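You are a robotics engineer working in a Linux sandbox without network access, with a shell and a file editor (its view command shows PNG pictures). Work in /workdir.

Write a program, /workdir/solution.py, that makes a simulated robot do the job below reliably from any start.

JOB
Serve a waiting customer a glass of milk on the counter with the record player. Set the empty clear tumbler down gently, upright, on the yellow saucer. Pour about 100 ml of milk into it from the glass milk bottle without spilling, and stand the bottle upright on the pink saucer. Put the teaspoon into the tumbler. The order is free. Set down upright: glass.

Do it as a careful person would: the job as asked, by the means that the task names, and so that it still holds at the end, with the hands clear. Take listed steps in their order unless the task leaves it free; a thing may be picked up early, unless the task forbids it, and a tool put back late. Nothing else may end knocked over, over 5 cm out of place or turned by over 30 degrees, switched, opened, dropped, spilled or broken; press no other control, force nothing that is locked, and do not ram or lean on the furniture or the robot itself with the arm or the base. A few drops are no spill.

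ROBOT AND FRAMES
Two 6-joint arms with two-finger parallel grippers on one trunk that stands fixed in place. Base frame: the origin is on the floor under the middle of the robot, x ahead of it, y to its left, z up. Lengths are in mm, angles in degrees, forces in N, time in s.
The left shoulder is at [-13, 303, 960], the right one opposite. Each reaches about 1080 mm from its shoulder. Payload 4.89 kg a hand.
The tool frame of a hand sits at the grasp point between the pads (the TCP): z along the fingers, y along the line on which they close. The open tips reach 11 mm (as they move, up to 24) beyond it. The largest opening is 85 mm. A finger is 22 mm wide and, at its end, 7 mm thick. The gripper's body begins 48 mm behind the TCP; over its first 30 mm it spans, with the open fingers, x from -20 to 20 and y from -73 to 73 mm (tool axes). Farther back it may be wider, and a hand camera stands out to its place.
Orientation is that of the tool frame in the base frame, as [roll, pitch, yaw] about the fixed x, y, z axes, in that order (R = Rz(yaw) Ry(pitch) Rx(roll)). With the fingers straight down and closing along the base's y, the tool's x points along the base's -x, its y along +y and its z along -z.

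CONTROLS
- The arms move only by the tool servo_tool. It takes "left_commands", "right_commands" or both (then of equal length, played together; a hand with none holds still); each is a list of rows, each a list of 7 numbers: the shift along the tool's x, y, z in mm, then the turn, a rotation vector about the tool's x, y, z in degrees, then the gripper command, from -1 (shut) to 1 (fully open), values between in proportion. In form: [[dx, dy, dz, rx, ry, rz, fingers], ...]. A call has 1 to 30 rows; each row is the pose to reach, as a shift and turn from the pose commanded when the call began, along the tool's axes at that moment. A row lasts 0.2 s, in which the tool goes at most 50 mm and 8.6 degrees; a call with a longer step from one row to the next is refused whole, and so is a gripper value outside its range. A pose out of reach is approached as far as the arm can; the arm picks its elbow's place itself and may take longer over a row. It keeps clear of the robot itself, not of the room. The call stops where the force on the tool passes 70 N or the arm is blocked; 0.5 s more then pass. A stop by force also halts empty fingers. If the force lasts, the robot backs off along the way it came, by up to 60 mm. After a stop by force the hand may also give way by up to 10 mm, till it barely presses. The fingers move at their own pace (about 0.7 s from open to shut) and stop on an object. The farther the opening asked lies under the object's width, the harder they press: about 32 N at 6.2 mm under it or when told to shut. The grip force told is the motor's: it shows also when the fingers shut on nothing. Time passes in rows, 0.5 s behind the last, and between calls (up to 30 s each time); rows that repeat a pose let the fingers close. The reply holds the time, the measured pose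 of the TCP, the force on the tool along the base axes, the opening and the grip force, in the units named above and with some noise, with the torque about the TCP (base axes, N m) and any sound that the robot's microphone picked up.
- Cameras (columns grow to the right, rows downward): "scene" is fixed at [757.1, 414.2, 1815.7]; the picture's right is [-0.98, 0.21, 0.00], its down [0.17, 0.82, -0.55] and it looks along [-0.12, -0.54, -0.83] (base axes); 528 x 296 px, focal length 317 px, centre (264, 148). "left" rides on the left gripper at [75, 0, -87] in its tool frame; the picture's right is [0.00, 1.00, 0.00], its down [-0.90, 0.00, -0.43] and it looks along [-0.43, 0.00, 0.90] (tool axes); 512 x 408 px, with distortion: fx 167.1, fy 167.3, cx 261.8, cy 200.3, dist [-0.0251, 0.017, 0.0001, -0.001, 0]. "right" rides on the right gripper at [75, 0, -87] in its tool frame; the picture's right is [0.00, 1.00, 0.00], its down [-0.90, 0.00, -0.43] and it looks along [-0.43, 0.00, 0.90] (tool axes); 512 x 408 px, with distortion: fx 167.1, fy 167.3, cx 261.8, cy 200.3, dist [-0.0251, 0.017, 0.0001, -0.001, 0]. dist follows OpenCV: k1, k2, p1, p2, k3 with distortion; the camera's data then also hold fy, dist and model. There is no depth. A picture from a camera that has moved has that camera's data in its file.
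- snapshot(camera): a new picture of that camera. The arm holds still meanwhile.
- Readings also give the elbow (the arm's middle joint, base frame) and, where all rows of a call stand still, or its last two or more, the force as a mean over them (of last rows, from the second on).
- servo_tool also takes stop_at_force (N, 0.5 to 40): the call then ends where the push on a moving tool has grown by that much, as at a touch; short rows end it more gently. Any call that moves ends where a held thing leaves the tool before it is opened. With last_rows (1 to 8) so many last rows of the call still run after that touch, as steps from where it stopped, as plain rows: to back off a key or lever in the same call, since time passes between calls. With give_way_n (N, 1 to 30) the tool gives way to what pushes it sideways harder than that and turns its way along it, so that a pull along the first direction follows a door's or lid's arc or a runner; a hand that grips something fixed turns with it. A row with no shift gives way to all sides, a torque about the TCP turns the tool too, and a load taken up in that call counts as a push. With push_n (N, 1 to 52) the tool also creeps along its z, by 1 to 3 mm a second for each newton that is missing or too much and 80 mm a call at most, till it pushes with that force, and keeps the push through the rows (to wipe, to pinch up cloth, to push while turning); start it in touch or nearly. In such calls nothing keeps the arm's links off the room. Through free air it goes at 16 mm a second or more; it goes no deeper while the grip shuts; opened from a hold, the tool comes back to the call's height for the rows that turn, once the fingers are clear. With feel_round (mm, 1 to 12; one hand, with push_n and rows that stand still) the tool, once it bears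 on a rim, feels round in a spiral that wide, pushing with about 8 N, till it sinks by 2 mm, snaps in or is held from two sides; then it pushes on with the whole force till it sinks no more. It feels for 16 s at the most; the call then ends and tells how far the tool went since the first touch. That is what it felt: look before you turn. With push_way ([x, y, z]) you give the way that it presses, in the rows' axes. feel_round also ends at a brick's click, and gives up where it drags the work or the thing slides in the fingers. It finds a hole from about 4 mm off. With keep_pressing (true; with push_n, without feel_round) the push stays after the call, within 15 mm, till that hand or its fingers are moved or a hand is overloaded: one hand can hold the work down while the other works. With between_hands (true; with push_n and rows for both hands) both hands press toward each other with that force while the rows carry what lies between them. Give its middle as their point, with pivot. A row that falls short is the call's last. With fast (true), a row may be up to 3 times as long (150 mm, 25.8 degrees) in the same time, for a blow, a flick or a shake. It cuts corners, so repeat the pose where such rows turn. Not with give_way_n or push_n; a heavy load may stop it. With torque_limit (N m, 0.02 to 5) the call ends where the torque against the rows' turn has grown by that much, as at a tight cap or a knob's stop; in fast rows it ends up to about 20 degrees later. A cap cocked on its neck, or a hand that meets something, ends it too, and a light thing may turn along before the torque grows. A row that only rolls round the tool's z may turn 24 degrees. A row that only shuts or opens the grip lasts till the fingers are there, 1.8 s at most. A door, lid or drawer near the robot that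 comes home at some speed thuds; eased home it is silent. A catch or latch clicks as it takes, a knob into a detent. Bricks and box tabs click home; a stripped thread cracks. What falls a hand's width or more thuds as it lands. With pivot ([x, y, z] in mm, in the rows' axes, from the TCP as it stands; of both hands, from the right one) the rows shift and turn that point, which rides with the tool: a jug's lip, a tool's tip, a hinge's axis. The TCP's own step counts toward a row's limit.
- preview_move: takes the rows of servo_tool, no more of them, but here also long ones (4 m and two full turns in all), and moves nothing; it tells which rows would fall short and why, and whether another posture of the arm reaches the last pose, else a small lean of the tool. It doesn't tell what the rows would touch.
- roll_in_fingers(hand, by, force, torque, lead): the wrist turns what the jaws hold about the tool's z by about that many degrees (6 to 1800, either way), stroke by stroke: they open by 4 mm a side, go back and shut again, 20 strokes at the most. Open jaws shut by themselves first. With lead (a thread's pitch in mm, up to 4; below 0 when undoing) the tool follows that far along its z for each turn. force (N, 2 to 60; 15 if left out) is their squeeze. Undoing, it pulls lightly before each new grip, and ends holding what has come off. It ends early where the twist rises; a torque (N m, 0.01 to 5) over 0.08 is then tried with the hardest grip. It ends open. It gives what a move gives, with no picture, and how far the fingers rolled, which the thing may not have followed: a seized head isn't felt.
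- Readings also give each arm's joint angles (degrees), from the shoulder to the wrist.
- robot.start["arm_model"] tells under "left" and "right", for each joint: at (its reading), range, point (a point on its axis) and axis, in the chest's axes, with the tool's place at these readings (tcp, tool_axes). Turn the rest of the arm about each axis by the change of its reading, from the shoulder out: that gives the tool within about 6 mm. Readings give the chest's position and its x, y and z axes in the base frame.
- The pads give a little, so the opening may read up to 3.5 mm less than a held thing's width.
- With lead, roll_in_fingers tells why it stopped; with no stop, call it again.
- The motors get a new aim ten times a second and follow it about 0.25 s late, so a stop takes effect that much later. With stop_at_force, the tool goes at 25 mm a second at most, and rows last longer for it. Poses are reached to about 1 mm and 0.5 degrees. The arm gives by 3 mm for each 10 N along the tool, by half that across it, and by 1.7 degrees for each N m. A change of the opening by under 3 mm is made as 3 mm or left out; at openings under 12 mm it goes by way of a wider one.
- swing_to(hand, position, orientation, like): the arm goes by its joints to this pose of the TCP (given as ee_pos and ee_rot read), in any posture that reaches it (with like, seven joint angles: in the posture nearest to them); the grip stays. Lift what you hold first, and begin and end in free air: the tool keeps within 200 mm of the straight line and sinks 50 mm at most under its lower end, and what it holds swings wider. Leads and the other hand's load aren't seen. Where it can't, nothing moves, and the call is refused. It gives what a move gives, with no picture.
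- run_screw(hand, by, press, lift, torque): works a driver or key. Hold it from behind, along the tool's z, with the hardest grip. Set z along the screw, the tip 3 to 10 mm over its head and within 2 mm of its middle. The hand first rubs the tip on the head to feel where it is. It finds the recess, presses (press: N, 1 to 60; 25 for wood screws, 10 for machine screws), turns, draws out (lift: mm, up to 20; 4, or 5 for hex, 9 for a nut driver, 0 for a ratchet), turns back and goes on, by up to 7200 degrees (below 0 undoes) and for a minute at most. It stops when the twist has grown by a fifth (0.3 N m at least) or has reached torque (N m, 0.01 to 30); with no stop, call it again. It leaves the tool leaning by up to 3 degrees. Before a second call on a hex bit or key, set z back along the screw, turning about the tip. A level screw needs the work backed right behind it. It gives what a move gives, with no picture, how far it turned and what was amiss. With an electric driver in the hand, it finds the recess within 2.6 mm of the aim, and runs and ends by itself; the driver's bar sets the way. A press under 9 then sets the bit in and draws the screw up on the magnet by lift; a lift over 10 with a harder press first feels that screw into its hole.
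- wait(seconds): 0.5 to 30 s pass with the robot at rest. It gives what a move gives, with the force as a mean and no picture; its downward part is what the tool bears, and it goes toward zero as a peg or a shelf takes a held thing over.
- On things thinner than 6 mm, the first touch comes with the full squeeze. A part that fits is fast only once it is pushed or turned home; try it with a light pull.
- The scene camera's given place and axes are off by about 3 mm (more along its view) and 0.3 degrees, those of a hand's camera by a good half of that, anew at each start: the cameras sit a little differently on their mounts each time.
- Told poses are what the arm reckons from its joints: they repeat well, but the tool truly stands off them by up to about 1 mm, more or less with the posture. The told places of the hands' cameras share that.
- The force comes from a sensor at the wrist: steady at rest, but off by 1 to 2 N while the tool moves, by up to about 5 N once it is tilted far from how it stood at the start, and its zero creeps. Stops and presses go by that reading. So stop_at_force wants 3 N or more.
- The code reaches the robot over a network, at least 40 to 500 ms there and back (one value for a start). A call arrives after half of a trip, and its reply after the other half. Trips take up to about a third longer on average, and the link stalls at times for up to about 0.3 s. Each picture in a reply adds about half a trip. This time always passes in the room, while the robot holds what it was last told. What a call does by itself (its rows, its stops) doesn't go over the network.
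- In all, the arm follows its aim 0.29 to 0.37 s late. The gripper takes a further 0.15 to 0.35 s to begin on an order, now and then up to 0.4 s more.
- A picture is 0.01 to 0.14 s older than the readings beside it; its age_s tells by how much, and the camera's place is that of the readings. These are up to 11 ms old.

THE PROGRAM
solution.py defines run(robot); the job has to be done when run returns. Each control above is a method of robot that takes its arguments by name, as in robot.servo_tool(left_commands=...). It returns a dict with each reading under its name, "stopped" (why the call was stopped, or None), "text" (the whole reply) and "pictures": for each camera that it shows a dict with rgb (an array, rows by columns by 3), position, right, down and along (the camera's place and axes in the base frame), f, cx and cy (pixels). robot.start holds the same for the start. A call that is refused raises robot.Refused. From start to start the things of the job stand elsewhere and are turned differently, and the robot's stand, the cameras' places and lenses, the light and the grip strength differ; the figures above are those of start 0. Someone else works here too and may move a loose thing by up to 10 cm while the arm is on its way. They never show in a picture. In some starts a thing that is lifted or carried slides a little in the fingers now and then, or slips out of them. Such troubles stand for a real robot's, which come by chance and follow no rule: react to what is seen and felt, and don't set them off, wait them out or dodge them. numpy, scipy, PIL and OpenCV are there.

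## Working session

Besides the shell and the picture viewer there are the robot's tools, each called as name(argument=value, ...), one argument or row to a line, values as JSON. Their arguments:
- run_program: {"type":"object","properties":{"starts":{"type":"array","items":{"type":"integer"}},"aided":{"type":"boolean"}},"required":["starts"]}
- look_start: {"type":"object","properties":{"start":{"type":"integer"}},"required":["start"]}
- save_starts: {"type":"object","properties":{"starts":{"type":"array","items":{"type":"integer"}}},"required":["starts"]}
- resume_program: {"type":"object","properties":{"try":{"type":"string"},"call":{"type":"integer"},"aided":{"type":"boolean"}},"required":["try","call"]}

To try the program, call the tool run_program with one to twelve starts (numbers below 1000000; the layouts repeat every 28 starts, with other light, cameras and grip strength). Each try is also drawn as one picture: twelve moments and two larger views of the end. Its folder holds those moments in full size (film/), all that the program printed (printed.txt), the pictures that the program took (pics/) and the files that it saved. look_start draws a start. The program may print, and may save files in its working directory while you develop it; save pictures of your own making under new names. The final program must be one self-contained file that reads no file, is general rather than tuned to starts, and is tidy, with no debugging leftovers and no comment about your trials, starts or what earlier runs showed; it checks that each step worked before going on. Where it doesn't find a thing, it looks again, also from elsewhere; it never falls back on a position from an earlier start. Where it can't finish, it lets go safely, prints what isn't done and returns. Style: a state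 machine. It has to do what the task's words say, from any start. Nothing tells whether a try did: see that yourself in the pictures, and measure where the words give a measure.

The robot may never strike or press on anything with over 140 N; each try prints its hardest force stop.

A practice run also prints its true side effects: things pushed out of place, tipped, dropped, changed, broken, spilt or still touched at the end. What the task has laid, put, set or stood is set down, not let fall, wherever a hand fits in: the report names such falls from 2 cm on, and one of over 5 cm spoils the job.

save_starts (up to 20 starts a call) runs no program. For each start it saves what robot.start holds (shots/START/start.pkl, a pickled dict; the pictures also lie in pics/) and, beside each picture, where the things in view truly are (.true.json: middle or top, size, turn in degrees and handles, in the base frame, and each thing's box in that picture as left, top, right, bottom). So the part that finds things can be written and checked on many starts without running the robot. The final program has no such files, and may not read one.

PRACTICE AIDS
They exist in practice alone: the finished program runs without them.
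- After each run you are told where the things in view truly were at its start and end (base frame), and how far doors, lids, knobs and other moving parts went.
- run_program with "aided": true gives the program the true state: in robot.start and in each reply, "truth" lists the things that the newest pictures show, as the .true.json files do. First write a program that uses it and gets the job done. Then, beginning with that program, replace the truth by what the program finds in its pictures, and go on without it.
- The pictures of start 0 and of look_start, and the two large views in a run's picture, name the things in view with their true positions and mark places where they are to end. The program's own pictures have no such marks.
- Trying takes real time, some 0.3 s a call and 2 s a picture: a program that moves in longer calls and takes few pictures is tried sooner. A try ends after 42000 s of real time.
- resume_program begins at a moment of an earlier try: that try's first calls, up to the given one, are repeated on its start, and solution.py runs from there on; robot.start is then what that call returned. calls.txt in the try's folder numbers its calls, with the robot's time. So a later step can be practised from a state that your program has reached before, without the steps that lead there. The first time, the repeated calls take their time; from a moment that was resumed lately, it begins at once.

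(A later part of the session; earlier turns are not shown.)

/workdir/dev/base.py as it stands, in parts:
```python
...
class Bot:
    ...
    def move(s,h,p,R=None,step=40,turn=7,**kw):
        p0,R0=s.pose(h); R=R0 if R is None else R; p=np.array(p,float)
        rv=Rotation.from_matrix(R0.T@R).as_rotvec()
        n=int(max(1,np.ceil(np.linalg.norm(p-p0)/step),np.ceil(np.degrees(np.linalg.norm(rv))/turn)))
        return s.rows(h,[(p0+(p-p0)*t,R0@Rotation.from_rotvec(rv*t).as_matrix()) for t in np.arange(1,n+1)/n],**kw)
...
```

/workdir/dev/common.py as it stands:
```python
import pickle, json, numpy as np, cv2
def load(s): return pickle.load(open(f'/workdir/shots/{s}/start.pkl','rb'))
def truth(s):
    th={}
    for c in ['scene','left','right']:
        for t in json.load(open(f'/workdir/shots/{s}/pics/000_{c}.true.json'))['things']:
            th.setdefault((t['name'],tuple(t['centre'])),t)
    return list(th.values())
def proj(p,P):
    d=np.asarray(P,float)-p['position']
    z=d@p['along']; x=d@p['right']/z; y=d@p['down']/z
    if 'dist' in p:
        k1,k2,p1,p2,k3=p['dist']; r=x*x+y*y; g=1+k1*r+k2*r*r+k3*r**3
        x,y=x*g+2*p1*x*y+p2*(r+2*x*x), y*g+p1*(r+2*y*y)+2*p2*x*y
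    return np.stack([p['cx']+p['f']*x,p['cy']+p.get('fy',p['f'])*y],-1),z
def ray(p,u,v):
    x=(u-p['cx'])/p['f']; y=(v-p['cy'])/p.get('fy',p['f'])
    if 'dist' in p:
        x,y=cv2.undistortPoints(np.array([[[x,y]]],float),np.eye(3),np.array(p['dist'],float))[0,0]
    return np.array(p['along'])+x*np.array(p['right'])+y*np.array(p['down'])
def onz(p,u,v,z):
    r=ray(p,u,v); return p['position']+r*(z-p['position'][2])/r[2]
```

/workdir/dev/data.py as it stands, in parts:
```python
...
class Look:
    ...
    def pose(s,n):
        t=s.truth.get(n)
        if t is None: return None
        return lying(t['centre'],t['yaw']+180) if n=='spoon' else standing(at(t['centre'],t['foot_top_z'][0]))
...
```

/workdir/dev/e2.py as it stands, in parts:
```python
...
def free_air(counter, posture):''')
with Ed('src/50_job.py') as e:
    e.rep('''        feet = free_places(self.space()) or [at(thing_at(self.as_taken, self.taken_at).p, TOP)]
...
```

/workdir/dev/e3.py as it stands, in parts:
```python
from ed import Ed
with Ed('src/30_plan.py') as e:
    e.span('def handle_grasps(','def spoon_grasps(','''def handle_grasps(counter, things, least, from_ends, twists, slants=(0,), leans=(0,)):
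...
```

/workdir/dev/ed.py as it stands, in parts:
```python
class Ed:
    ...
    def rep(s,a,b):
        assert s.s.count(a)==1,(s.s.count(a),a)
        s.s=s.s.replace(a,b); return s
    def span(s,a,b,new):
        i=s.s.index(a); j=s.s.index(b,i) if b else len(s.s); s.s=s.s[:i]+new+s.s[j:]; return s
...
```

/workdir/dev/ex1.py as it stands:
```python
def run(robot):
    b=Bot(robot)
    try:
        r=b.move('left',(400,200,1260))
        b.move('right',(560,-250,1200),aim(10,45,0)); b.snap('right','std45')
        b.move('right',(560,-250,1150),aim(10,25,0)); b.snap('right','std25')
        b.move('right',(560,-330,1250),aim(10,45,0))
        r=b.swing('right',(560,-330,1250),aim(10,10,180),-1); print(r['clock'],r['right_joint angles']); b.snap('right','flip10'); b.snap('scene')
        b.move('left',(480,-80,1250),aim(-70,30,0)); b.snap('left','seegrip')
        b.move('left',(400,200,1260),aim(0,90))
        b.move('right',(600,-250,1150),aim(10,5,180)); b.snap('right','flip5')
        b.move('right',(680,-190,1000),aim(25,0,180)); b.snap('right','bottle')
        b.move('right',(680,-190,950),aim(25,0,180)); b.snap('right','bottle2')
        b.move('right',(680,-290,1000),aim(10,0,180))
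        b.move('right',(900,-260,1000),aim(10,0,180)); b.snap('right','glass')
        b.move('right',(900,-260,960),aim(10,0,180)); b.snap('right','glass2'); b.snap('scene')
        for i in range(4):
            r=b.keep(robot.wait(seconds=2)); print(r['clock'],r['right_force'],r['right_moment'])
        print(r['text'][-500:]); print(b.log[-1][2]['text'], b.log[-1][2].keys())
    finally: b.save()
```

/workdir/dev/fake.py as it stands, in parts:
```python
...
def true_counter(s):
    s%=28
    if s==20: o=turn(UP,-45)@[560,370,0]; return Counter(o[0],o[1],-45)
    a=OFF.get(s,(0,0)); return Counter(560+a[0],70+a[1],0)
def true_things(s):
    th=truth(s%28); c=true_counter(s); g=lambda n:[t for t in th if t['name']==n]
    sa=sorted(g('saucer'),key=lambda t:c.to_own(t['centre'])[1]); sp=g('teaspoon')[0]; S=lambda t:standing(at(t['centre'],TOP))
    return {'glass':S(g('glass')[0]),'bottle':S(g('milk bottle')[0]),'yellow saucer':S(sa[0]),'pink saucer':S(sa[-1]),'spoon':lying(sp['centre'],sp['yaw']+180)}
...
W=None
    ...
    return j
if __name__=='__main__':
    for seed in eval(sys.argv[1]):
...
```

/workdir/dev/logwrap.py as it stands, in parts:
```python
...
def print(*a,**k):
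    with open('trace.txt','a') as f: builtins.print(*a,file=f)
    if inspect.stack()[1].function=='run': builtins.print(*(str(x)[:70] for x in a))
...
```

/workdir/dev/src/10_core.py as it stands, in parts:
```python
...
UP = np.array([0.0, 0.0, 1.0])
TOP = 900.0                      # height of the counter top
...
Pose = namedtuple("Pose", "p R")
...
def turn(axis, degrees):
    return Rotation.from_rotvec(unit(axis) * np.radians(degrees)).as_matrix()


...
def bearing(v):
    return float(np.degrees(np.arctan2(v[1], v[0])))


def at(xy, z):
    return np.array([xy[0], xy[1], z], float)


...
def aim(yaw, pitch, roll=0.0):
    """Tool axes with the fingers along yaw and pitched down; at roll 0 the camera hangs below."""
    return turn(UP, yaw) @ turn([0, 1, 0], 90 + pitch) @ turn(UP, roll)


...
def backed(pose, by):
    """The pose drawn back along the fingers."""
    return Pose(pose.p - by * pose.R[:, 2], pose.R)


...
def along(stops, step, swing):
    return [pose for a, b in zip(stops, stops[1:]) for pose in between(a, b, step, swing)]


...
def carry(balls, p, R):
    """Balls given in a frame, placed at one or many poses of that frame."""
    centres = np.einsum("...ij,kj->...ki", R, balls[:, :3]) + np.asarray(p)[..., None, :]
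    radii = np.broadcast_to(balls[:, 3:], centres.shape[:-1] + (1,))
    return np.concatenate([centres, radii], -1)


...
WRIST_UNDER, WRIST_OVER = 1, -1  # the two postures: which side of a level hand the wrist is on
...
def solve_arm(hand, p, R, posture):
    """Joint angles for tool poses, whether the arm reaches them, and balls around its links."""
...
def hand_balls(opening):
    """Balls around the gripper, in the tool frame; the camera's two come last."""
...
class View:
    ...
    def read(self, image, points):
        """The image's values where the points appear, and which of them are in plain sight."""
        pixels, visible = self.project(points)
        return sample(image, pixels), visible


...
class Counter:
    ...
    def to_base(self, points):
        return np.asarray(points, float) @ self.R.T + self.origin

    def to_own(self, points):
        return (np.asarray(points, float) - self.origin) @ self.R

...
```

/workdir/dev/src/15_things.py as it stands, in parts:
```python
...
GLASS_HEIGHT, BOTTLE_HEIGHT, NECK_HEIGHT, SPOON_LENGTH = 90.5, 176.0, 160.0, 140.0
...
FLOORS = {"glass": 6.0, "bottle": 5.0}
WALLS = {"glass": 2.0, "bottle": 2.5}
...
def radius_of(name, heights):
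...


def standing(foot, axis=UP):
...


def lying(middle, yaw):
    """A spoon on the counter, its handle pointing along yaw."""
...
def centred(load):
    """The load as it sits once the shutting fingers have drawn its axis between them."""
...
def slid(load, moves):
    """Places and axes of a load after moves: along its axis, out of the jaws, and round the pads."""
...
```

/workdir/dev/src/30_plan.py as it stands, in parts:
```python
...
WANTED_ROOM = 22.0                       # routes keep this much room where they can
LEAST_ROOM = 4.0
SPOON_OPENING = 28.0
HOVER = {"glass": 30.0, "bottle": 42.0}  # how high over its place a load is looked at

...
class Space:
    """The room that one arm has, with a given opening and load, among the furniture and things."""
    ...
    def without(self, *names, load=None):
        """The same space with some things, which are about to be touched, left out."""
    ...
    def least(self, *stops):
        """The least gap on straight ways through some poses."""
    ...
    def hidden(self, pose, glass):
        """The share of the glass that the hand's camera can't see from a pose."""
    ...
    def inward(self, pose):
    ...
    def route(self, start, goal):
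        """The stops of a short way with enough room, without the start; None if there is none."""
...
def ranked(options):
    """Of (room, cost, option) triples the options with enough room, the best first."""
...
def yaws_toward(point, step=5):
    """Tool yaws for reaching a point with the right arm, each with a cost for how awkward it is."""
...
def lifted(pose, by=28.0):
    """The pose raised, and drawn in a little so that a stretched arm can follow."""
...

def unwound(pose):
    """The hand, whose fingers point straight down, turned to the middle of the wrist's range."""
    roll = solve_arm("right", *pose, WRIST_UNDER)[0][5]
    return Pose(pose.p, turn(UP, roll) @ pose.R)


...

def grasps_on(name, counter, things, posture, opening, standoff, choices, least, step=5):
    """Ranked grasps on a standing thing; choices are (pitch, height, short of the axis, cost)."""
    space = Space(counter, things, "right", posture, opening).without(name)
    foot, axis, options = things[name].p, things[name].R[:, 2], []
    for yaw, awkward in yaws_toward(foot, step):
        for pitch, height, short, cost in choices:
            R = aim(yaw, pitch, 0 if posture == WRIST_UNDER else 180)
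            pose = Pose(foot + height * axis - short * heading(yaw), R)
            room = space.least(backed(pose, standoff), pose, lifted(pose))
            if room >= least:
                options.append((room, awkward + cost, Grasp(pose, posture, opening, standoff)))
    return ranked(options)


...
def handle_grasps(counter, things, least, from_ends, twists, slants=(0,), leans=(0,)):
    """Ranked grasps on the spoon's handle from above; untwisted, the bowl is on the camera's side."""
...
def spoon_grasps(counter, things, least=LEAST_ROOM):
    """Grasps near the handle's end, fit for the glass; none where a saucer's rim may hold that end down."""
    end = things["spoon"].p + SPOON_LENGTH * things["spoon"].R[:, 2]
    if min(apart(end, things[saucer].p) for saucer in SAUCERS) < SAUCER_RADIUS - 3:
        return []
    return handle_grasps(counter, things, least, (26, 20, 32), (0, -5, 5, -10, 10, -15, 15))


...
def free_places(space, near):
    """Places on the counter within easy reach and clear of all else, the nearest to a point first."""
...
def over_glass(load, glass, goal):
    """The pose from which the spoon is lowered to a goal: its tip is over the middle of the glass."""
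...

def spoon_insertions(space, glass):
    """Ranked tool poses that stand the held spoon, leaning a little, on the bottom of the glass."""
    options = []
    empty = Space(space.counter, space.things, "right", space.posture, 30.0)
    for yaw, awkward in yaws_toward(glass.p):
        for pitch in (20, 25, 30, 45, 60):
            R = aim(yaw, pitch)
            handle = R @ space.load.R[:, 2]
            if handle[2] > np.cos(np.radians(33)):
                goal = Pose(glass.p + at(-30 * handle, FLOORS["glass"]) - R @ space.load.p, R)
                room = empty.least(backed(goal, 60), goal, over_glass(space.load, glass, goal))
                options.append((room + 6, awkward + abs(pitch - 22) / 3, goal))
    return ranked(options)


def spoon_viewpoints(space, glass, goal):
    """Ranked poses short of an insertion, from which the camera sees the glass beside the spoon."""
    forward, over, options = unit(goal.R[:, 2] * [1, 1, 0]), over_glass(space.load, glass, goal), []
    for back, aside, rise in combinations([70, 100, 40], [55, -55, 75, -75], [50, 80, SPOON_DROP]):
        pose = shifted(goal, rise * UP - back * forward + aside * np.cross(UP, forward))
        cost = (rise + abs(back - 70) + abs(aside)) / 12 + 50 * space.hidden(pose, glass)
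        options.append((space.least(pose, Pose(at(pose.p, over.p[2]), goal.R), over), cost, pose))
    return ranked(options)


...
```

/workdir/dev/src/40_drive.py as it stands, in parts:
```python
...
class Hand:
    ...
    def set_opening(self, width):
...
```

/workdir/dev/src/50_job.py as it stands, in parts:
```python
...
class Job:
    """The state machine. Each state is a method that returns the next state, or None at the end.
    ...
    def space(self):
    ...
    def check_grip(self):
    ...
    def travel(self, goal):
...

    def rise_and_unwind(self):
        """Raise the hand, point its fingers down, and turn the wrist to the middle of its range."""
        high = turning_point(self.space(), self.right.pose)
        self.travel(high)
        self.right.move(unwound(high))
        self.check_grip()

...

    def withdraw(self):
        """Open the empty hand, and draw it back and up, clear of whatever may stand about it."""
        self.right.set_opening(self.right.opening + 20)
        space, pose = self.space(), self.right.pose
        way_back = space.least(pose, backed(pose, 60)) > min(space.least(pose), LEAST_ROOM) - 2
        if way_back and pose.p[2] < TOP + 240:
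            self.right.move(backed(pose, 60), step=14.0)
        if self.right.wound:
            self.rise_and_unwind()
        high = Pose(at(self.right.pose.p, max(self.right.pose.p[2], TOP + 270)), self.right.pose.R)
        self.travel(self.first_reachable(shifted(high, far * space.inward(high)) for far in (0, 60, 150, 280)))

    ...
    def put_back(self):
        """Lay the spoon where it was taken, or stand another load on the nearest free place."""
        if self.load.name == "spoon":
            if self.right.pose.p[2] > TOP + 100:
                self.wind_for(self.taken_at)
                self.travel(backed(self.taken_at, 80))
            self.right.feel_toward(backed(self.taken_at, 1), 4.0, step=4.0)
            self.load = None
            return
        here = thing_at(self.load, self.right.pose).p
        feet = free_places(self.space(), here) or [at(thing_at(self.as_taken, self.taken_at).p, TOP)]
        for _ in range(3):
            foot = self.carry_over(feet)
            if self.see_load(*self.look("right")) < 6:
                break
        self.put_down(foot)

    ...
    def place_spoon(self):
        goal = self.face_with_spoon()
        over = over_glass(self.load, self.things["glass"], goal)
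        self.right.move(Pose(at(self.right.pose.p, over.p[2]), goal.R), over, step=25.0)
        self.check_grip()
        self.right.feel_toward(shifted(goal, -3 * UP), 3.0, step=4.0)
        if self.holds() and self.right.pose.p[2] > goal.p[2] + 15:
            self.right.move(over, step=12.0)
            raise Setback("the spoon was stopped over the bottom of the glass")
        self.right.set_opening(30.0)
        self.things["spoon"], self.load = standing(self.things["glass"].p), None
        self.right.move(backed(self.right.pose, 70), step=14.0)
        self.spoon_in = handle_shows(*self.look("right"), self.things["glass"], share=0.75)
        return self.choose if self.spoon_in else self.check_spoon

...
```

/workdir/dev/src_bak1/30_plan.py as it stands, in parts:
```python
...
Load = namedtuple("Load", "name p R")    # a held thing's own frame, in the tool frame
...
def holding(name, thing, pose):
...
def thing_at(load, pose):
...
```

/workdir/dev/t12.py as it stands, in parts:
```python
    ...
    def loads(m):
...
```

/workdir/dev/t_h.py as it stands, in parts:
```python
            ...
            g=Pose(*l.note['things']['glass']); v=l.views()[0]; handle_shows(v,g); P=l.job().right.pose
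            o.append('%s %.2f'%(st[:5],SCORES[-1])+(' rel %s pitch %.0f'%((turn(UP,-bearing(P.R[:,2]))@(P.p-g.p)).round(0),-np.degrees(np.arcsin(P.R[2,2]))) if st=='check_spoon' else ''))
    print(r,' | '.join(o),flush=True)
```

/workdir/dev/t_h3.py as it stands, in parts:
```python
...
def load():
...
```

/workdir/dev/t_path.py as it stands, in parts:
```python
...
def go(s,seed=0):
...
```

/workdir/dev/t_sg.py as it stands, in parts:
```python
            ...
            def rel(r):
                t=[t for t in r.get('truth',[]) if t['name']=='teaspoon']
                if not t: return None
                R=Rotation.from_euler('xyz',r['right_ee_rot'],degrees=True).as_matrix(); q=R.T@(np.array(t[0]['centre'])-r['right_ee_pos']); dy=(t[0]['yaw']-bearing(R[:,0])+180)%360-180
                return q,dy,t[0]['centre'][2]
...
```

```bash
cd /workdir; for s in 68 42 57 73 78 61; do echo "== $s"; grep -v "score\|counter\|SURVEY\|FIND" runs/025_start$s/trace.txt | cut -c1-170; done; echo; for s in 73 61 57 42 78; do echo "== 024 $s"; grep "INHAND\|STOP\|MOVED" runs/024_start$s/trace.txt | cut -c1-150; done
```

```text
== 68
[17 12 15s] TAKE_SPOON
[23 17 35s]   again off 4.2 spoon [ 670. -351.  906.] err [ 0.  -0.8]
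[26 19 36s]   again off 1.4 spoon [ 669. -350.  906.] err [-1.   0.2]
  MOVED 28 40.3 spoon [ 670. -350.  907.] [ 693. -275.  907.] 4 [661.5, -326.0, 947.5] ['grip', 'take', 'take_spoon', 'state']
take_spoon: the spoon isn't in the hand
[30 23 46s] RECOVER
[51 39 68s] TAKE_SPOON
[57 44 96s]   again off 3.2 spoon [ 692. -275.  906.] err [-1.   0.2]
  INHAND 62 106.9 spoon [26.  -0.2 17.2] 0 8.1 ['take', 'take_spoon', 'state']
[66 52 114s]   load spoon slide [-0.5 -0.1  0.4] w 8.1 err [-0.8 -0.5 -0.4]
[69 54 118s]   load spoon slide [-1.   0.   2.5] w 8.1 err [-1.   0.1 -0.4]
[69 54 118s] RECOVER
Not done: the tumbler isn't on the yellow saucer; only 0 ml of milk are poured; the bottle isn't on the pink saucer; the teaspoon isn't in the tumbler
0/2/w8
== 42
[17 12 14s] TAKE_SPOON
[23 17 30s]   again off 3.2 spoon [ 683. -265.  906.] err [1.6 0.7]
  MOVED 25 33.1 spoon [ 681. -266.  907.] [ 724. -318.  907.] 13 [707.0, -270.7, 947.5] ['grip', 'take', 'take_spoon', 'state']
take_spoon: the spoon isn't in the hand
[27 21 38s] RECOVER
[46 35 54s] TAKE_SPOON
take_spoon: there is no room to grasp the spoon
[46 35 54s] RECOVER
Not done: the tumbler isn't on the yellow saucer; only 0 ml of milk are poured; the bottle isn't on the pink saucer; the teaspoon isn't in the tumbler

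== 57
[17 12 12s] TAKE_SPOON
[23 17 32s]   again off 3.6 spoon [ 675. -195.  906.] err [ 2.8 -0.2]
  MOVED 27 39.9 spoon [ 672. -195.  907.] [ 672. -194.  910.] 87 [649.9, -197.9, 925.2] ['set_opening', 'grip', 'take', 'take_spoon', 'state']
  INHAND 28 41.6 spoon [22.   2.5 14.4] 0 2.6 ['take', 'take_spoon', 'state']
take_spoon: there is no free way
[28 22 42s] RECOVER
  MOVED 30 45.1 spoon [ 672. -194.  913.] [ 673. -201.  907.] 1 [649.8, -198.9, 926.4] ['set_opening', 'withdraw', 'recover', 'state']
recover: there is no free way
[31 25 47s] LET_GO
[49 38 70s] TAKE_SPOON
[55 43 97s]   again off 1.4 spoon [ 677. -201.  906.] err [ 3.7 -0.2]
  INHAND 60 107.2 spoon [21.4 -0.5 18.2] 0 7.9 ['take', 'take_spoon', 'state']
[64 51 116s]   load spoon slide [-3.5 -0.1  0.3] w 7.9 err [-0.4  0.   0.7]
[67 53 119s]   load spoon slide [-3.4 -0.1  0.5] w 7.9 err [-1.8  0.6  1.4]
[67 53 119s] RECOVER
Not done: the tumbler isn't on the yellow saucer; only 0 ml of milk are poured; the bottle isn't on the pink saucer; the teaspoon isn't in the tumbler
0/0/w8
== 73
[17 12 14s] TAKE_SPOON
[23 17 33s]   again off 1.4 spoon [ 617. -438.  906.] err [ 2.  -1.5]
  INHAND 28 44.2 spoon [27.3  0.1 17.3] 0 8.5 ['take', 'take_spoon', 'state']
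[32 25 52s]   load spoon slide [0.6 0.  3.6] w 8.5 err [-1.   0.7 -0.5]
[35 27 56s]   load spoon slide [1.  0.  2.8] w 8.5 err [-0.8  1.1 -0.4]
[35 27 56s] RECOVER
[58 45 90s] TAKE_SPOON
[64 50 108s]   again off 1.4 spoon [ 617. -438.  906.] err [ 1.  -1.5]
  INHAND 69 119.0 spoon [27.5 -0.4 16.6] 0 8.5 ['take', 'take_spoon', 'state']
[73 58 126s]   load spoon slide [2.1 0.  1.3] w 8.5 err [-0.7  0.5  0.4]
[76 60 130s]   load spoon slide [0.8 0.  1.8] w 8.5 err [-0.7  1.   0.8]
[76 60 130s] RECOVER
Not done: the tumbler isn't on the yellow saucer; only 0 ml of milk are poured; the bottle isn't on the pink saucer; the teaspoon isn't in the tumbler
4/3/w8 1/2/w8
== 78
[17 12 14s] TAKE_SPOON
[23 17 34s]   again off 1.4 spoon [ 615. -405.  906.] err [ 1.2 -0.1]
  INHAND 28 44.9 spoon [24.8  0.5 16.3] 0 8.0 ['take', 'take_spoon', 'state']
  INHAND 30 52.7 spoon [22.4 -0.6 17.7] 0 8.0 ['rise_and_unwind', 'take', 'take_spoon', 'state']
[32 25 53s]   load spoon slide [-3.8 -0.1  0.4] w 8.0 err [-1.1  0.6 -0. ]
  INHAND 33 56.5 spoon [17.5 -0.6 19.1] 0 7.7 ['travel', 'place_spoon']
[35 27 56s]   load spoon slide [-6.   0.  -3.9] w 7.7 err [0.2 0.6 0.1]
[35 27 56s] RECOVER
[60 47 95s] TAKE_SPOON
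[66 52 113s]   again off 3.2 spoon [ 613. -401.  906.] err [ 1.2 -1.1]
  INHAND 71 124.2 spoon [23.3  0.4 17.2] 0 8.0 ['take', 'take_spoon', 'state']
[75 60 132s]   load spoon slide [-3.6 -0.4  1.9] w 8.0 err [-1.1  1.  -0. ]
  INHAND 76 135.8 spoon [18.9 -1.1 18.4] 0 7.7 ['travel', 'place_spoon']
[78 62 136s]   load spoon slide [-7.4 -0.1 -0.2] w 7.7 err [-0.9  1.1 -0.7]
[78 62 136s] RECOVER
Not done: the tumbler isn't on the yellow saucer; only 0 ml of milk are poured; the bottle isn't on the pink saucer; the teaspoon isn't in the tumbler
0/-4/w8 2/-0/w8
== 61
[17 12 13s] TAKE_SPOON
[23 17 34s]   again off 4.2 spoon [ 616. -324.  906.] err [ 2.2 -0.6]
[26 19 35s]   again off 1.4 spoon [ 617. -325.  906.] err [ 3.2 -1.6]
  INHAND 31 45.7 spoon [21.6  0.1 16.9] 0 8.0 ['take', 'take_spoon', 'state']
[35 27 56s]   load spoon slide [-5.2 -0.1  3.8] w 8.0 err [-0.5  0.1  0.1]
[38 29 60s]   load spoon slide [-3.6 -0.1  1.1] w 8.0 err [-0.1  0.9  0.3]
[38 29 60s] RECOVER
[63 49 102s] TAKE_SPOON
[69 54 121s]   again off 3.2 spoon [ 616. -324.  906.] err [ 2.2 -0.6]
  INHAND 74 131.3 spoon [22.3 -0.4 16.8] 0 8.0 ['take', 'take_spoon', 'state']
[78 62 142s]   load spoon slide [-2.6 -0.2  1.7] w 8.0 err [ 0.4  0.4 -0.2]
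[81 64 146s]   load spoon slide [-2.5 -0.1  1.7] w 8.0 err [-0.1  0.9 -0.2]
[81 64 146s] RECOVER
Not done: the tumbler isn't on the yellow saucer; only 0 ml of milk are poured; the bottle isn't on the pink saucer; the teaspoon isn't in the tumbler
4/1/w8 2/2/w8

== 024 73
  INHAND 28 44.2 spoon [47.4 -0.1 18.1] 0 8.5 ['take', 'take_spoon', 'state']
  STOP 38 stopped in row 7 (right hand): the held thing left the tool; the commanded pose is now the measured one ['travel', 'put_back', 'recover', 's
  INHAND 38 65.2 spoon [ 80.7  37.3 165.1] 0 0.0 ['travel', 'put_back', 'recover', 'state']
  MOVED 39 68.9 spoon [ 695. -255.  910.] [ 673. -257.  907.] 18 [697.4, -344.2, 1144.7] ['feel_toward', 'let_go', 'state']
  INHAND 67 123.1 spoon [45.7 -1.3 18. ] 0 3.3 ['take', 'take_spoon', 'state']
  INHAND 77 144.1 spoon [44.1 -2.2 20.4] 0 3.0 ['travel', 'put_back', 'recover', 'state']
  MOVED 79 150.7 spoon [ 671. -259.  910.] [ 660. -262.  907.] 0 [678.0, -302.5, 930.8] ['set_opening', 'withdraw', 'recover', 'state']
== 024 61
  INHAND 31 45.4 spoon [40.2  0.2 18.2] 0 9.0 ['take', 'take_spoon', 'state']
  STOP 39 stopped in row 6 (right hand): the held thing left the tool; the commanded pose is now the measured one ['travel', 'wind_for', 'put_back', '
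  INHAND 39 63.2 spoon [ 65.2  31.7 199.9] 0 0.0 ['travel', 'wind_for', 'put_back', 'recover']
== 024 57
  MOVED 27 40.3 spoon [ 672. -195.  907.] [ 670. -188.  907.] 8 [631.2, -198.6, 925.6] ['set_opening', 'grip', 'take', 'take_spoon', 'state']
  INHAND 28 42.0 spoon [40.8  0.7 18.3] 0 8.9 ['take', 'take_spoon', 'state']
  INHAND 71 146.4 spoon [42.9 -0.2 18.2] 0 8.9 ['take', 'take_spoon', 'state']
  INHAND 76 158.7 spoon [45.7  2.3 20.8] 0 2.3 ['travel', 'place_spoon']
  STOP 80 stopped in row 26 (right hand): the held thing left the tool; the commanded pose is now the measured one ['wind_for', 'put_back', 'recover',
  INHAND 80 167.8 spoon [131.8  10.3 217.5] 0 0.0 ['wind_for', 'put_back', 'recover', 'state']
== 024 42
  INHAND 28 39.4 spoon [46.2 -0.2 18.2] 0 9.2 ['take', 'take_spoon', 'state']
  STOP 69 stopped in row 5 (right hand): the held thing left the tool; the commanded pose is now the measured one ['take', 'take_spoon', 'state']
  INHAND 69 101.3 spoon [43.9  1.5 45.2] 0 0.0 ['take', 'take_spoon', 'state']
== 024 78
  INHAND 28 44.2 spoon [44.4  0.1 17.4] 0 8.8 ['take', 'take_spoon', 'state']
  STOP 29 stopped in row 4 (right hand): the held thing left the tool; the commanded pose is now the measured one ['travel', 'rise_and_unwind', 'take'
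  INHAND 29 45.5 spoon [ 44.8  17.6 100.3] 0 0.0 ['travel', 'rise_and_unwind', 'take', 'take_spoon']
  INHAND 61 105.8 spoon [40.8  1.1 16.1] 0 8.8 ['take', 'take_spoon', 'state']
  INHAND 62 109.2 spoon [41.7  3.7 18.8] 0 2.4 ['travel', 'rise_and_unwind', 'take', 'take_spoon']
  MOVED 73 134.1 spoon [ 611. -382.  912.] [ 599. -385.  907.] 5 [595.8, -343.8, 932.0] ['set_opening', 'withdraw', 'recover', 'state']
```

```bash
cd /workdir/dev; export OMP_NUM_THREADS=1 OPENBLAS_NUM_THREADS=1; cat > t_57.py <<'E'
exec(open('fake.py').read().replace("if __name__=='__main__':","if 0:"))
b=b''.join(open(f,'rb').read() for f in sorted(glob.glob('/workdir/runs/025_start57/log.pkl*'))); log=pickle.loads(b)
print([(j.get('range')) for j in log[0][2]['arm_model']['right']['joints']] if 'joints' in log[0][2]['arm_model']['right'] else log[0][2]['arm_model']['right'])
for i in range(17,36):
    n,k,r=log[i]
    if n=='note': note=r; continue
    if 'right_ee_pos' in r:
        P=Pose(np.array(r['right_ee_pos']),Rotation.from_euler('xyz',r['right_ee_rot'],degrees=True).as_matrix())
        print(i,n,r['right_ee_pos'],r['right_joint angles'],solve_arm('right',*P,1)[:2])
E
python t_57.py
```

```text
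Traceback (most recent call last):
  File "/workdir/dev/t_57.py", line 2, in <module>
    b=b''.join(open(f,'rb').read() for f in sorted(glob.glob('/workdir/runs/025_start57/log.pkl*'))); log=pickle.loads(b)
                                                                                                          ~~~~~~~~~~~~^^^
EOFError: Ran out of input
```

```bash
cd /workdir; ls runs/025_start57 runs/025_start57/pics | head -30; sed -n 12,30p runs/025_start57/calls.txt | cut -c1-260; python - <<'E'
import pickle
st=pickle.load(open('shots/0/start.pkl','rb')); m=st['arm_model']['right']
print(type(m), m.keys() if hasattr(m,'keys') else '')
print([j['range'] for j in m['joints']])
E
grep counter runs/025_start57/trace.txt | grep -v score
```

```text
runs/025_start57:
calls.txt
film
film.png
pics
printed.txt
solution.py
trace.txt

runs/025_start57/pics:
000_left.json
000_left.png
000_right.json
000_right.png
000_scene.json
000_scene.png
005_right.json
005_right.png
007_right.json
007_right.png
009_right.json
009_right.png
012_right.json
012_right.png
013_left.json
013_left.png
014_scene.json
014_scene.png
021_right.json
021_right.png
12 13.1 s snapshot
13 22.3 s servo_tool
14 24.2 s servo_tool
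15 30.1 s servo_tool
16 31.5 s servo_tool
17 31.6 s snapshot
18 33.1 s servo_tool
19 34.9 s servo_tool
20 38.4 s servo_tool
21 39.9 s servo_tool
22 41.6 s servo_tool
23 43.8 s servo_tool
24 45.1 s servo_tool
25 47.0 s servo_tool
26 50.8 s servo_tool
27 56.0 s servo_tool
28 57.6 s servo_tool
29 63.5 s servo_tool
30 63.5 s snapshot
<class 'dict'> dict_keys(['at', 'range', 'point', 'axis', 'slides', 'tcp', 'tool_axes'])
[17 12 12s]   counter [562.6  70.1   0. ] -0.19 yellow saucer [759. -73. 900.] err [ 2.2 -3.7] | pink saucer [663. 139. 900.] err [ 2.9 -3.5] | bottle [1089. -253.  900.] err [ 5.1 -3.8] | glass [ 972. -247.  900.] err [ 3.3 -0.3] | spoon [ 678. -196.  906.] err [ 5.8 -1.2]
[49 38 70s]   counter [562.6  70.1   0. ] -0.19 yellow saucer [758. -72. 900.] err [ 1.2 -3. ] | pink saucer [663. 138. 900.] err [ 2.6 -3.9] | bottle [1087. -251.  900.] err [ 2.8 -2.3] | glass [ 972. -246.  900.] err [3.5 1. ] | spoon [ 676. -202.  906.] err [ 2.7 -1.2]Traceback (most recent call last):
  File "<stdin>", line 4, in <module>
KeyError: 'joints'
```

```bash
cd /workdir/dev; export OMP_NUM_THREADS=1 OPENBLAS_NUM_THREADS=1; cat > t_57.py <<'E'
exec(open('fake.py').read().replace("if __name__=='__main__':","if 0:"))
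import json
st=pickle.load(open('/workdir/shots/0/start.pkl','rb')); print(st['arm_model']['right']['range'])
j=json.load(open('/workdir/runs/025_start57/pics/021_right.json')); print(j)
y=np.array(j['right']); R=np.column_stack([np.cross(y,-UP),y,-UP]); P=Pose(np.array([649.9,-197.9,925.2]),R)
for Q in (backed(P,80),P,lifted(P)): print(solve_arm('right',*Q,1)[:2])
c=true_counter(57); t=true_things(57); t['spoon']=lying([675,-195],189)
for g in handle_grasps(c,t,4,(45,),(0,-5,5,-10,10,-15,15)): print(bearing(g.pose.R[:,0]),solve_arm('right',*g.pose,1)[:2])
E
python t_57.py
```

```text
[[-170.0, 170.0], [-95.0, 112.0], [0.0, 0.0], [2.0, 164.0], [-66.0, 273.0], [-170.0, 170.0], [-175.0, 175.0]]
{'position': [724.0, -175.6, 1092.1], 'right': [0.3236, -0.9462, 0.0017], 'down': [-0.856, -0.2919, 0.4266], 'along': [-0.4032, -0.1395, -0.9044], 'f': 167.1, 'cx': 261.8, 'cy': 200.3, 'fy': 167.3, 'dist': [-0.0251, 0.017, 0.0001, -0.001, 0], 'model': 'radial', 'age_s': 0.032}
(array([  8.4,  19.3,  87.5, 106.9,  90. , 169.5]), np.True_)
(array([  8.4,  23.4,  94.3, 117.8,  90. , 169.5]), np.True_)
(array([  8.2,  20.7,  93.7, 114.4,  90. , 169.3]), np.True_)
18.999999999999968 (array([  8.3,  23.5,  94.4, 117.9,  90. , 169.3]), np.True_)
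-1.0000000000000326 (array([   8.3,   23.5,   94.4,  117.9,   90. , -170.7]), np.True_)
23.999999999999964 (array([  8.3,  23.5,  94.4, 117.9,  90. , 164.3]), np.True_)
-6.0000000000000275 (array([   8.3,   23.5,   94.4,  117.9,   90. , -165.7]), np.True_)
```

```bash
cd /workdir/dev; export OMP_NUM_THREADS=1 OPENBLAS_NUM_THREADS=1; cp -r src src_bak_0103f; cat > e10.py <<'E'
from ed import Ed
with Ed('src/30_plan.py') as e:
    a=e.s.index('def unwound(pose):'); b=e.s.index('def grasps_on(')
    e.s=e.s[:a]+'''def wrist_roll(pose):
    return float(solve_arm("right", *pose, WRIST_UNDER)[0][5])


def hanging(place, roll=0.0):
    """The hand with its fingers straight down, and the wrist so far from the middle of its range."""
    return Pose(place, aim(wrist_roll(Pose(place, aim(0, 90))) - roll, 90))


def turning_point(space, pose):
    """The hand hanging near a pose, with about the same roll, where the wrist can turn.

    A load is kept low over free counter and back from its edge, so that a slip does no harm.
    """
    behind = space.counter.to_base([200, space.counter.to_own(pose.p)[1], TOP])
    free = free_places(space, behind)[:6] if space.load else []
    places = [at(place, TOP + height) for height in (75, 115, 165, 225) for place in free]
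    places += [at(pose.p, max(pose.p[2], TOP + 225)) + far * space.inward(pose) for far in (0, 60, 120, 200)]
    return max((hanging(place, np.clip(wrist_roll(pose), -150, 150)) for place in places),
               key=lambda option: min(space.least(option, hanging(option.p)), WANTED_ROOM))


'''+e.s[b:]
    e.rep('''    """Grasps near the handle's end, fit for the glass; none where a saucer's rim may hold that end down."""''',
          '''    """Grasps where the handle rises off the counter, fit for the glass; none if its end is under a saucer."""''')
    e.rep('(26, 20, 32), (0, -5','(44, 39, 34), (0, -5')
    e.rep('SPOON_OPENING = 28.0\n','SPOON_OPENING, SPOON_RELEASE = 28.0, 22.0\n')
    a=e.s.index('def spoon_insertions('); b=e.s.index('def spoon_viewpoints(')
    e.s=e.s[:a]+'''def rim_room(glass, *stops):
    """The least gap between the wall of the glass and fingers that let go of the spoon in its mouth."""
    balls = np.vstack([carry(hand_balls(SPOON_RELEASE), p - glass.p, R) for p, R in along(stops, 6, 5)])
    aside = np.abs(np.hypot(*balls.T[:2]) - radius_of("glass", GLASS_HEIGHT) + WALLS["glass"] / 2)
    return (np.hypot(aside, np.maximum(balls[:, 2] - GLASS_HEIGHT, 0)) - balls[:, 3]).min()


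def spoon_insertions(space, glass):
    """Ranked tool poses that stand the held spoon, leaning a little, on the bottom of the glass."""
    options = []
    empty = Space(space.counter, space.things, "right", space.posture, SPOON_RELEASE).without("glass")
    for yaw, awkward in yaws_toward(glass.p):
        for pitch in (20, 25, 30, 45, 60):
            R = aim(yaw, pitch)
            handle = R @ space.load.R[:, 2]
            if handle[2] > np.cos(np.radians(33)):
                tip = -handle * min(50, 19 / np.hypot(*handle[:2]))
                goal = Pose(glass.p + at(tip, FLOORS["glass"]) - R @ space.load.p, R)
                stops = backed(goal, 60), goal, over_glass(space.load, glass, goal)
                mouth = min(rim_room(glass, *stops), 8)
                if mouth > 0:
                    options.append((empty.least(*stops) + 6, awkward + abs(pitch - 22) / 3 - 2 * mouth, goal))
    return ranked(options)


'''+e.s[b:]
    e.rep('''        cost = (rise + abs(back - 70) + abs(aside)) / 12 + 50 * space.hidden(pose, glass)
''','''        near_edge = max(120 - space.counter.to_own(pose.p)[0], 0)
        cost = (rise + abs(back - 70) + abs(aside) + near_edge) / 12 + 50 * space.hidden(pose, glass)
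''')
with Ed('src/50_job.py') as e:
    a=e.s.index('    def rise_and_unwind(self):'); b=e.s.index('    def withdraw(self):')
    e.s=e.s[:a]+'''    def unwind(self):
        """Go where there is room, with the fingers down, and turn the wrist to the middle of its range."""
        wound = turning_point(self.space(), self.right.pose)
        self.travel(wound)
        self.right.move(hanging(wound.p))
        self.check_grip()

    def wind_for(self, pose):
        """Go where there is room, with the fingers down, and turn the wrist as a pose needs it."""
        wound = turning_point(self.space(), pose)
        self.travel(hanging(wound.p))
        self.right.move(wound)

'''+e.s[b:]
    e.s=e.s.replace('rise_and_unwind','unwind')
    e.rep('if self.right.pose.p[2] > TOP + 100:','if np.linalg.norm(self.right.pose.p - self.taken_at.p) > 40:')
    e.rep('self.travel(backed(self.taken_at, 80))','self.travel(backed(self.taken_at, 45))')
    e.rep('self.right.set_opening(30.0)','self.right.set_opening(SPOON_RELEASE)')
E
cat ed.py; python e10.py; cat > t_ins.py <<'E'
exec(open('fake.py').read().replace("if __name__=='__main__':","if 0:"))
P=hanging(np.array([700.,-300,1000]),100); print(wrist_roll(P))
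c=true_counter(0); t=true_things(0); t['glass']=standing(at(t['yellow saucer'].p,TOP+5)); t['bottle']=standing(at(t['pink saucer'].p,TOP+7)); sp=t.pop('spoon')
for fe in (20,26,34,44,50,55,59):
  for sw in (0,10,-15,-40,-65):
    P=Pose(at(sp.p+(140-fe)*sp.R[:,2],TOP+24),aim(bearing(sp.R[:,2]),90)); L=centred(holding('spoon',sp,P)); p,R=slid(L,np.array([[0,0,sw]])); L=Load('spoon',p[0],R[0])
    t0=time.time(); S=Space(c,t,'right',1,8,L); g=spoon_insertions(S,t['glass']); dt=time.time()-t0
    print(fe,sw,len(g),'%.2fs'%dt,*([ 'pitch %.0f'%np.degrees(np.arcsin(-g[0].R[2,2])),'rim %.1f'%rim_room(t['glass'],backed(g[0],60),g[0],over_glass(L,t['glass'],g[0])),'lean %.0f'%np.degrees(np.arccos(thing_at(L,g[0]).R[2,2])),len(spoon_viewpoints(S,t['glass'],g[0]))] if g else []))
E
python t_ins.py
```

```text
class Ed:
    def __init__(s,p): s.p='/workdir/dev/'+p; s.s=open(s.p).read()
    def rep(s,a,b):
        assert s.s.count(a)==1,(s.s.count(a),a)
        s.s=s.s.replace(a,b); return s
    def span(s,a,b,new):
        i=s.s.index(a); j=s.s.index(b,i) if b else len(s.s); s.s=s.s[:i]+new+s.s[j:]; return s
    def __enter__(s): return s
    def __exit__(s,t,*a):
        if t is None: open(s.p,'w').write(s.s)
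100.00000000000001
20 0 72 0.66s pitch 20 rim 18.0 lean 20 36
20 10 23 0.23s pitch 20 rim 13.1 lean 30 36
20 -15 97 0.86s pitch 20 rim 25.9 lean 5 36
20 -40 122 1.09s pitch 25 rim 10.8 lean 15 36
20 -65 25 0.38s pitch 60 rim 11.8 lean 5 36
26 0 72 0.65s pitch 20 rim 13.5 lean 20 36
26 10 23 0.22s pitch 20 rim 7.2 lean 30 36
26 -15 72 0.83s pitch 20 rim 19.9 lean 5 36
26 -40 122 1.08s pitch 30 rim 10.6 lean 10 36
26 -65 25 0.38s pitch 60 rim 7.9 lean 5 36
34 0 47 0.60s pitch 20 rim 9.1 lean 20 36
34 10 0 0.16s
34 -15 72 0.81s pitch 20 rim 12.0 lean 5 36
34 -40 100 1.02s pitch 45 rim 14.9 lean 5 36
34 -65 25 0.38s pitch 60 rim 4.8 lean 5 36
44 0 47 0.59s pitch 25 rim 3.9 lean 25 36
44 10 0 0.17s
44 -15 72 0.81s pitch 30 rim 6.0 lean 15 36
44 -40 50 0.91s pitch 45 rim 7.3 lean 5 36
44 -65 25 0.38s pitch 60 rim 1.1 lean 5 36
50 0 0 0.49s
50 10 0 0.17s
50 -15 25 0.71s pitch 30 rim 0.1 lean 15 36
50 -40 50 0.93s pitch 60 rim 7.9 lean 20 36
50 -65 0 0.32s
55 0 0 0.47s
55 10 0 0.16s
55 -15 0 0.64s
55 -40 25 0.88s pitch 60 rim 3.9 lean 20 36
55 -65 0 0.32s
59 0 0 0.48s
59 10 0 0.16s
59 -15 0 0.64s
59 -40 25 0.88s pitch 60 rim 1.2 lean 20 36
59 -65 0 0.33s
```

```bash
cd /workdir/dev; export OMP_NUM_THREADS=1 OPENBLAS_NUM_THREADS=1; cat > e10.py <<'E'
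from ed import Ed
with Ed('src/30_plan.py') as e:
    e.rep('(44, 39, 34)','(43, 38, 33)')
    e.span('def rim_room(','def spoon_viewpoints(','''def rim_room(glass, *stops):
    """The least gap between the wall of the glass and fingers that let go of the spoon in its mouth."""
    hand = hand_balls(SPOON_RELEASE)
    balls = np.vstack([carry(hand, p - glass.p, R) for p, R in along(stops, 8, 5)])
    aside = np.abs(np.hypot(*balls.T[:2]) - radius_of("glass", GLASS_HEIGHT) + WALLS["glass"] / 2)
    return (np.hypot(aside, np.maximum(balls[:, 2] - GLASS_HEIGHT, 0)) - balls[:, 3]).min()


def spoon_insertions(space, glass):
    """Ranked tool poses that hold the spoon, leaning a little, as deep in the glass as the fingers fit."""
    load, options = space.load, []
    empty = Space(space.counter, space.things, "right", space.posture, SPOON_RELEASE).without("glass")

    def stops(yaw, pitch, short):
        R = aim(yaw, pitch)
        lean = (R @ load.R[:, 2])[:2]
        tip = at(-lean * 19 / max(np.linalg.norm(lean), 0.38), FLOORS["glass"] + short)
        goal = Pose(glass.p + tip - R @ load.p, R)
        return over_glass(load, glass, goal), goal, backed(goal, 60)

    for pitch in (12, 19, 24, 30, 45, 60):
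        fitting = [short for short in range(0, 17, 2) if rim_room(glass, *stops(0, pitch, short)) > 3.5]
        if fitting and (aim(0, pitch) @ load.R)[2, 2] > np.cos(np.radians(33)):
            for yaw, awkward in yaws_toward(glass.p):
                way = stops(yaw, pitch, fitting[0])
                options.append((empty.least(*way) + 6, awkward + abs(pitch - 22) / 3 + fitting[0], way[1]))
    return ranked(options)


''')
E
python e10.py; python t_ins.py | paste - - - - - | cut -c1-250; python t_path.py "[0]" "range(0,14)" > o0.txt & python t_path.py "[0]" "range(14,28)" > o1.txt; wait; cat o0.txt o1.txt
```

```text
100.00000000000001	20 0 92 0.22s pitch 24 rim 13.8 lean 24 36	20 10 42 0.12s pitch 19 rim 13.3 lean 29 36	20 -15 114 0.26s pitch 24 rim 24.2 lean 9 36	20 -40 139 0.31s pitch 24 rim 9.9 lean 16 36
20 -65 50 0.13s pitch 60 rim 11.8 lean 5 36	26 0 92 0.22s pitch 24 rim 9.0 lean 24 36	26 10 42 0.12s pitch 19 rim 7.4 lean 29 36	26 -15 114 0.27s pitch 24 rim 20.1 lean 9 36	26 -40 139 0.31s pitch 24 rim 5.3 lean 16 36
26 -65 50 0.13s pitch 60 rim 7.9 lean 5 36	34 0 91 0.22s pitch 24 rim 4.5 lean 24 36	34 10 42 0.12s pitch 12 rim 8.1 lean 22 36	34 -15 114 0.26s pitch 24 rim 13.7 lean 9 36	34 -40 121 0.27s pitch 30 rim 4.9 lean 10 36
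34 -65 25 0.09s pitch 60 rim 5.0 lean 5 36	44 0 90 0.23s pitch 24 rim 3.5 lean 24 36	44 10 42 0.13s pitch 12 rim 4.1 lean 22 36	44 -15 114 0.26s pitch 24 rim 3.9 lean 9 36	44 -40 100 0.23s pitch 45 rim 7.3 lean 5 36
44 -65 25 0.08s pitch 60 rim 3.7 lean 5 36	50 0 64 0.17s pitch 24 rim 5.1 lean 24 36	50 10 42 0.12s pitch 12 rim 4.1 lean 22 36	50 -15 114 0.26s pitch 30 rim 4.1 lean 15 36	50 -40 75 0.18s pitch 45 rim 5.3 lean 5 36
50 -65 25 0.08s pitch 60 rim 4.1 lean 5 36	55 0 64 0.17s pitch 24 rim 4.1 lean 24 36	55 10 0 0.04s	55 -15 71 0.17s pitch 30 rim 5.2 lean 15 36	55 -40 50 0.13s pitch 60 rim 3.9 lean 20 36
55 -65 25 0.08s pitch 60 rim 4.1 lean 5 36	59 0 25 0.09s pitch 24 rim 4.1 lean 24 36	59 10 0 0.04s	59 -15 50 0.13s pitch 30 rim 4.9 lean 15 36	59 -40 50 0.13s pitch 60 rim 4.8 lean 20 36
59 -65 0 0.04s				
0 0 start [  49.9 -351.4] rows 76 high 66 edge<60 7 edge<100 47 notbare 0 minx 45 maxz 189 glass [  72. -115.] []
1 0 start [ 109.  -261.2] rows 86 high 77 edge<60 0 edge<100 0 notbare 0 minx 153 maxz 190 glass [ 197. -139.] []
2 0 start [  57.9 -344.4] rows 82 high 72 edge<60 6 edge<100 27 notbare 0 minx 48 maxz 190 glass [  83. -159.] []
3 0 start [ 187.  -312.5] rows 73 high 67 edge<60 5 edge<100 23 notbare 0 minx 53 maxz 190 glass [  84. -103.] []
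4 0 start [  33.9 -493.9] rows 94 high 87 edge<60 9 edge<100 43 notbare 0 minx 43 maxz 193 glass [  84. -213.] []
5 0 start [  51.9 -393.4] rows 106 high 101 edge<60 6 edge<100 8 notbare 0 minx 46 maxz 190 glass [ 163. -237.] []
6 0 start [ 139.1 -262.9] rows 68 high 61 edge<60 0 edge<100 5 notbare 0 minx 97 maxz 191 glass [ 120. -120.] []
7 0 start [  73.1 -184.9] rows 72 high 65 edge<60 0 edge<100 0 notbare 0 minx 112 maxz 189 glass [ 242. -156.] []
8 0 start [  75.  -316.5] rows 70 high 62 edge<60 0 edge<100 0 notbare 0 minx 143 maxz 191 glass [ 226. -186.] []
9 0 start [  66.9 -415.4] rows 95 high 89 edge<60 0 edge<100 16 notbare 0 minx 60 maxz 190 glass [ 104. -238.] []
10 0 start [  61.  -348.6] rows 86 high 81 edge<60 3 edge<100 13 notbare 0 minx 55 maxz 190 glass [ 116. -142.] []
11 0 start [  93.1 -259.8] rows 75 high 67 edge<60 0 edge<100 16 notbare 0 minx 69 maxz 190 glass [  88. -106.] []
12 0 start [  57.9 -370.3] rows 87 high 79 edge<60 1 edge<100 4 notbare 0 minx 44 maxz 195 glass [ 196. -148.] []
13 0 start [  19.2 -188.1] rows 87 high 75 edge<60 0 edge<100 1 notbare 0 minx 93 maxz 189 glass [ 173. -150.] []
14 0 start [ 119.  -336.5] rows 63 high 56 edge<60 5 edge<100 36 notbare 0 minx 56 maxz 190 glass [  80. -119.] []
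15 0 start [ 124.  -296.7] rows 72 high 65 edge<60 6 edge<100 47 notbare 0 minx 50 maxz 190 glass [ 73. -83.] []
16 0 start [  34.  -266.6] rows 77 high 67 edge<60 0 edge<100 0 notbare 0 minx 116 maxz 191 glass [ 158. -168.] []
17 0 start [  52.9 -506.8] rows 83 high 71 edge<60 5 edge<100 17 notbare 3 minx 14 maxz 191 glass [ 110. -165.] []
18 0 start [ 273.  -301.6] rows 82 high 75 edge<60 0 edge<100 0 notbare 0 minx 152 maxz 190 glass [ 194. -161.] []
19 0 start [ 124.  -294.5] rows 76 high 69 edge<60 0 edge<100 11 notbare 0 minx 66 maxz 189 glass [  99. -118.] []
20 0 start [  50.6 -221.2] rows 80 high 69 edge<60 0 edge<100 0 notbare 0 minx 156 maxz 190 glass [ 212.2 -149.4] []
21 0 start [  56.1 -208.9] rows 82 high 72 edge<60 0 edge<100 0 notbare 0 minx 153 maxz 192 glass [ 276. -165.] []
22 0 start [  51.9 -425.2] rows 87 high 81 edge<60 1 edge<100 24 notbare 0 minx 59 maxz 189 glass [ 215. -302.] []
23 0 start [  57.  -359.7] rows 89 high 84 edge<60 16 edge<100 56 notbare 0 minx 31 maxz 189 glass [  53. -148.] []
24 0 start [  70.9 -390.3] rows 88 high 81 edge<60 11 edge<100 43 notbare 0 minx 42 maxz 190 glass [  80. -112.] []
25 0 start [  53.  -335.7] rows 84 high 77 edge<60 0 edge<100 2 notbare 4 minx 75 maxz 191 glass [ 135. -102.] []
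26 0 start [  52.9 -346.3] rows 65 high 56 edge<60 5 edge<100 12 notbare 0 minx 57 maxz 190 glass [  95. -133.] []
27 0 start [  27.  -364.5] rows 83 high 76 edge<60 1 edge<100 10 notbare 0 minx 50 maxz 190 glass [120. -71.] []
```

```bash
cd /workdir/dev; export OMP_NUM_THREADS=1 OPENBLAS_NUM_THREADS=1; cat > t_path2.py <<'E'
exec(open('t_path.py').read().replace("if __name__=='__main__':\n  for","if 0:\n  for"))
import builtins
tr=Job.travel
def travel(s,goal):
    if s.load: builtins.print('   ',traceback.extract_stack()[-2].name,[ (W.c.to_own(p.p)-[0,0,TOP]).round().astype(int).tolist() for p in [s.right.pose]+s.space().route(s.right.pose,goal)],end='')
    tr(s,goal)
Job.travel=travel
for s in eval(sys.argv[1]): go(s)
E
python t_path2.py "range(0,14)" > o0.txt & python t_path2.py "range(14,28)" > o1.txt; wait; cat o0.txt o1.txt | sed 's/ 0 start.*//; s/, /,/g'
```

```text
    unwind [[53,-378,52],[180,-320,75]]    face_with_spoon [[180,-320,75],[40,-210,157]]0
    unwind [[77,-272,52],[180,-320,75]]    face_with_spoon [[180,-320,75],[157,-229,156]]1
    unwind [[43,-371,52],[180,-320,75]]    face_with_spoon [[180,-320,75],[43,-251,157]]2
    unwind [[181,-287,52],[180,-280,75]]    face_with_spoon [[180,-280,75],[48,-196,156]]3
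    unwind [[22,-520,52],[22,-520,52],[161,-333,185],[220,-320,75]]    face_with_spoon [[220,-320,75],[35,-301,160]]4
    unwind [[21,-385,52],[21,-385,162],[260,-320,85],[300,-280,75]]    face_with_spoon [[300,-280,75],[260,-320,85],[111,-325,158],[111,-325,158]]5
    unwind [[146,-242,52],[180,-240,75]]    face_with_spoon [[180,-240,75],[92,-216,157]]6
    unwind [[83,-210,52],[140,-240,75]]    face_with_spoon [[140,-240,75],[198,-244,156]]7
    unwind [[87,-338,52],[180,-320,75]]    face_with_spoon [[180,-320,75],[181,-273,157]]8
    unwind [[61,-389,52],[61,-389,52],[115,-320,185],[260,-280,75]]    face_with_spoon [[260,-280,75],[220,-320,85],[55,-324,159],[55,-324,159]]9
    unwind [[44,-326,52],[44,-326,102],[123,-298,125],[180,-280,75]]    face_with_spoon [[180,-280,75],[77,-236,157]]10
    unwind [[96,-288,52],[180,-280,75]]    face_with_spoon [[180,-280,75],[65,-202,157]]11
    unwind [[44,-345,52],[44,-345,52],[33,-312,75],[180,-280,75]]    face_with_spoon [[180,-280,75],[175,-248,160]]12
    unwind [[11,-165,52],[11,-165,52],[118,-287,75],[260,-240,75]]    face_with_spoon [[260,-240,75],[131,-241,158]]13
    unwind [[139,-343,52],[180,-320,75]]    face_with_spoon [[180,-320,75],[51,-214,159]]14
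    unwind [[125,-273,52],[180,-280,75]]    face_with_spoon [[180,-280,75],[45,-177,157]]15
    unwind [[38,-293,52],[180,-320,75]]    face_with_spoon [[180,-320,75],[111,-256,158]]16
    unwind [[59,-530,52],[59,-530,52],[34,-356,75],[180,-320,75]]    face_with_spoon [[180,-320,75],[68,-256,158]]17
    unwind [[246,-286,52],[180,-280,75]]    face_with_spoon [[180,-280,75],[149,-250,157]]18
    unwind [[116,-323,52],[180,-320,75]]    face_with_spoon [[180,-320,75],[61,-211,157]]19
    unwind [[29,-207,52],[180,-280,75]]    face_with_spoon [[180,-280,75],[188,-247,156]]20
    unwind [[35,-189,52],[180,-240,75]]    face_with_spoon [[180,-240,75],[224,-249,156]]21
    unwind [[35,-401,52],[100,-240,165]]    face_with_spoon [[100,-240,165],[147,-227,158]]22
    unwind [[41,-337,52],[41,-337,162],[180,-280,75],[180,-280,75]]    face_with_spoon [[180,-280,75],[26,-244,158]]23
    unwind [[60,-365,52],[60,-365,52],[34,-314,125],[180,-280,75]]    face_with_spoon [[180,-280,75],[42,-204,157]]24
    unwind [[40,-311,52],[40,-311,52],[123,-298,125],[180,-280,75]]    face_with_spoon [[180,-280,75],[102,-196,156]]25
    unwind [[74,-350,52],[180,-320,75]]    face_with_spoon [[180,-320,75],[52,-222,157]]26
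    unwind [[22,-339,52],[22,-339,52],[122,-297,125],[180,-280,75]]    face_with_spoon [[180,-280,75],[84,-167,157]]27
```

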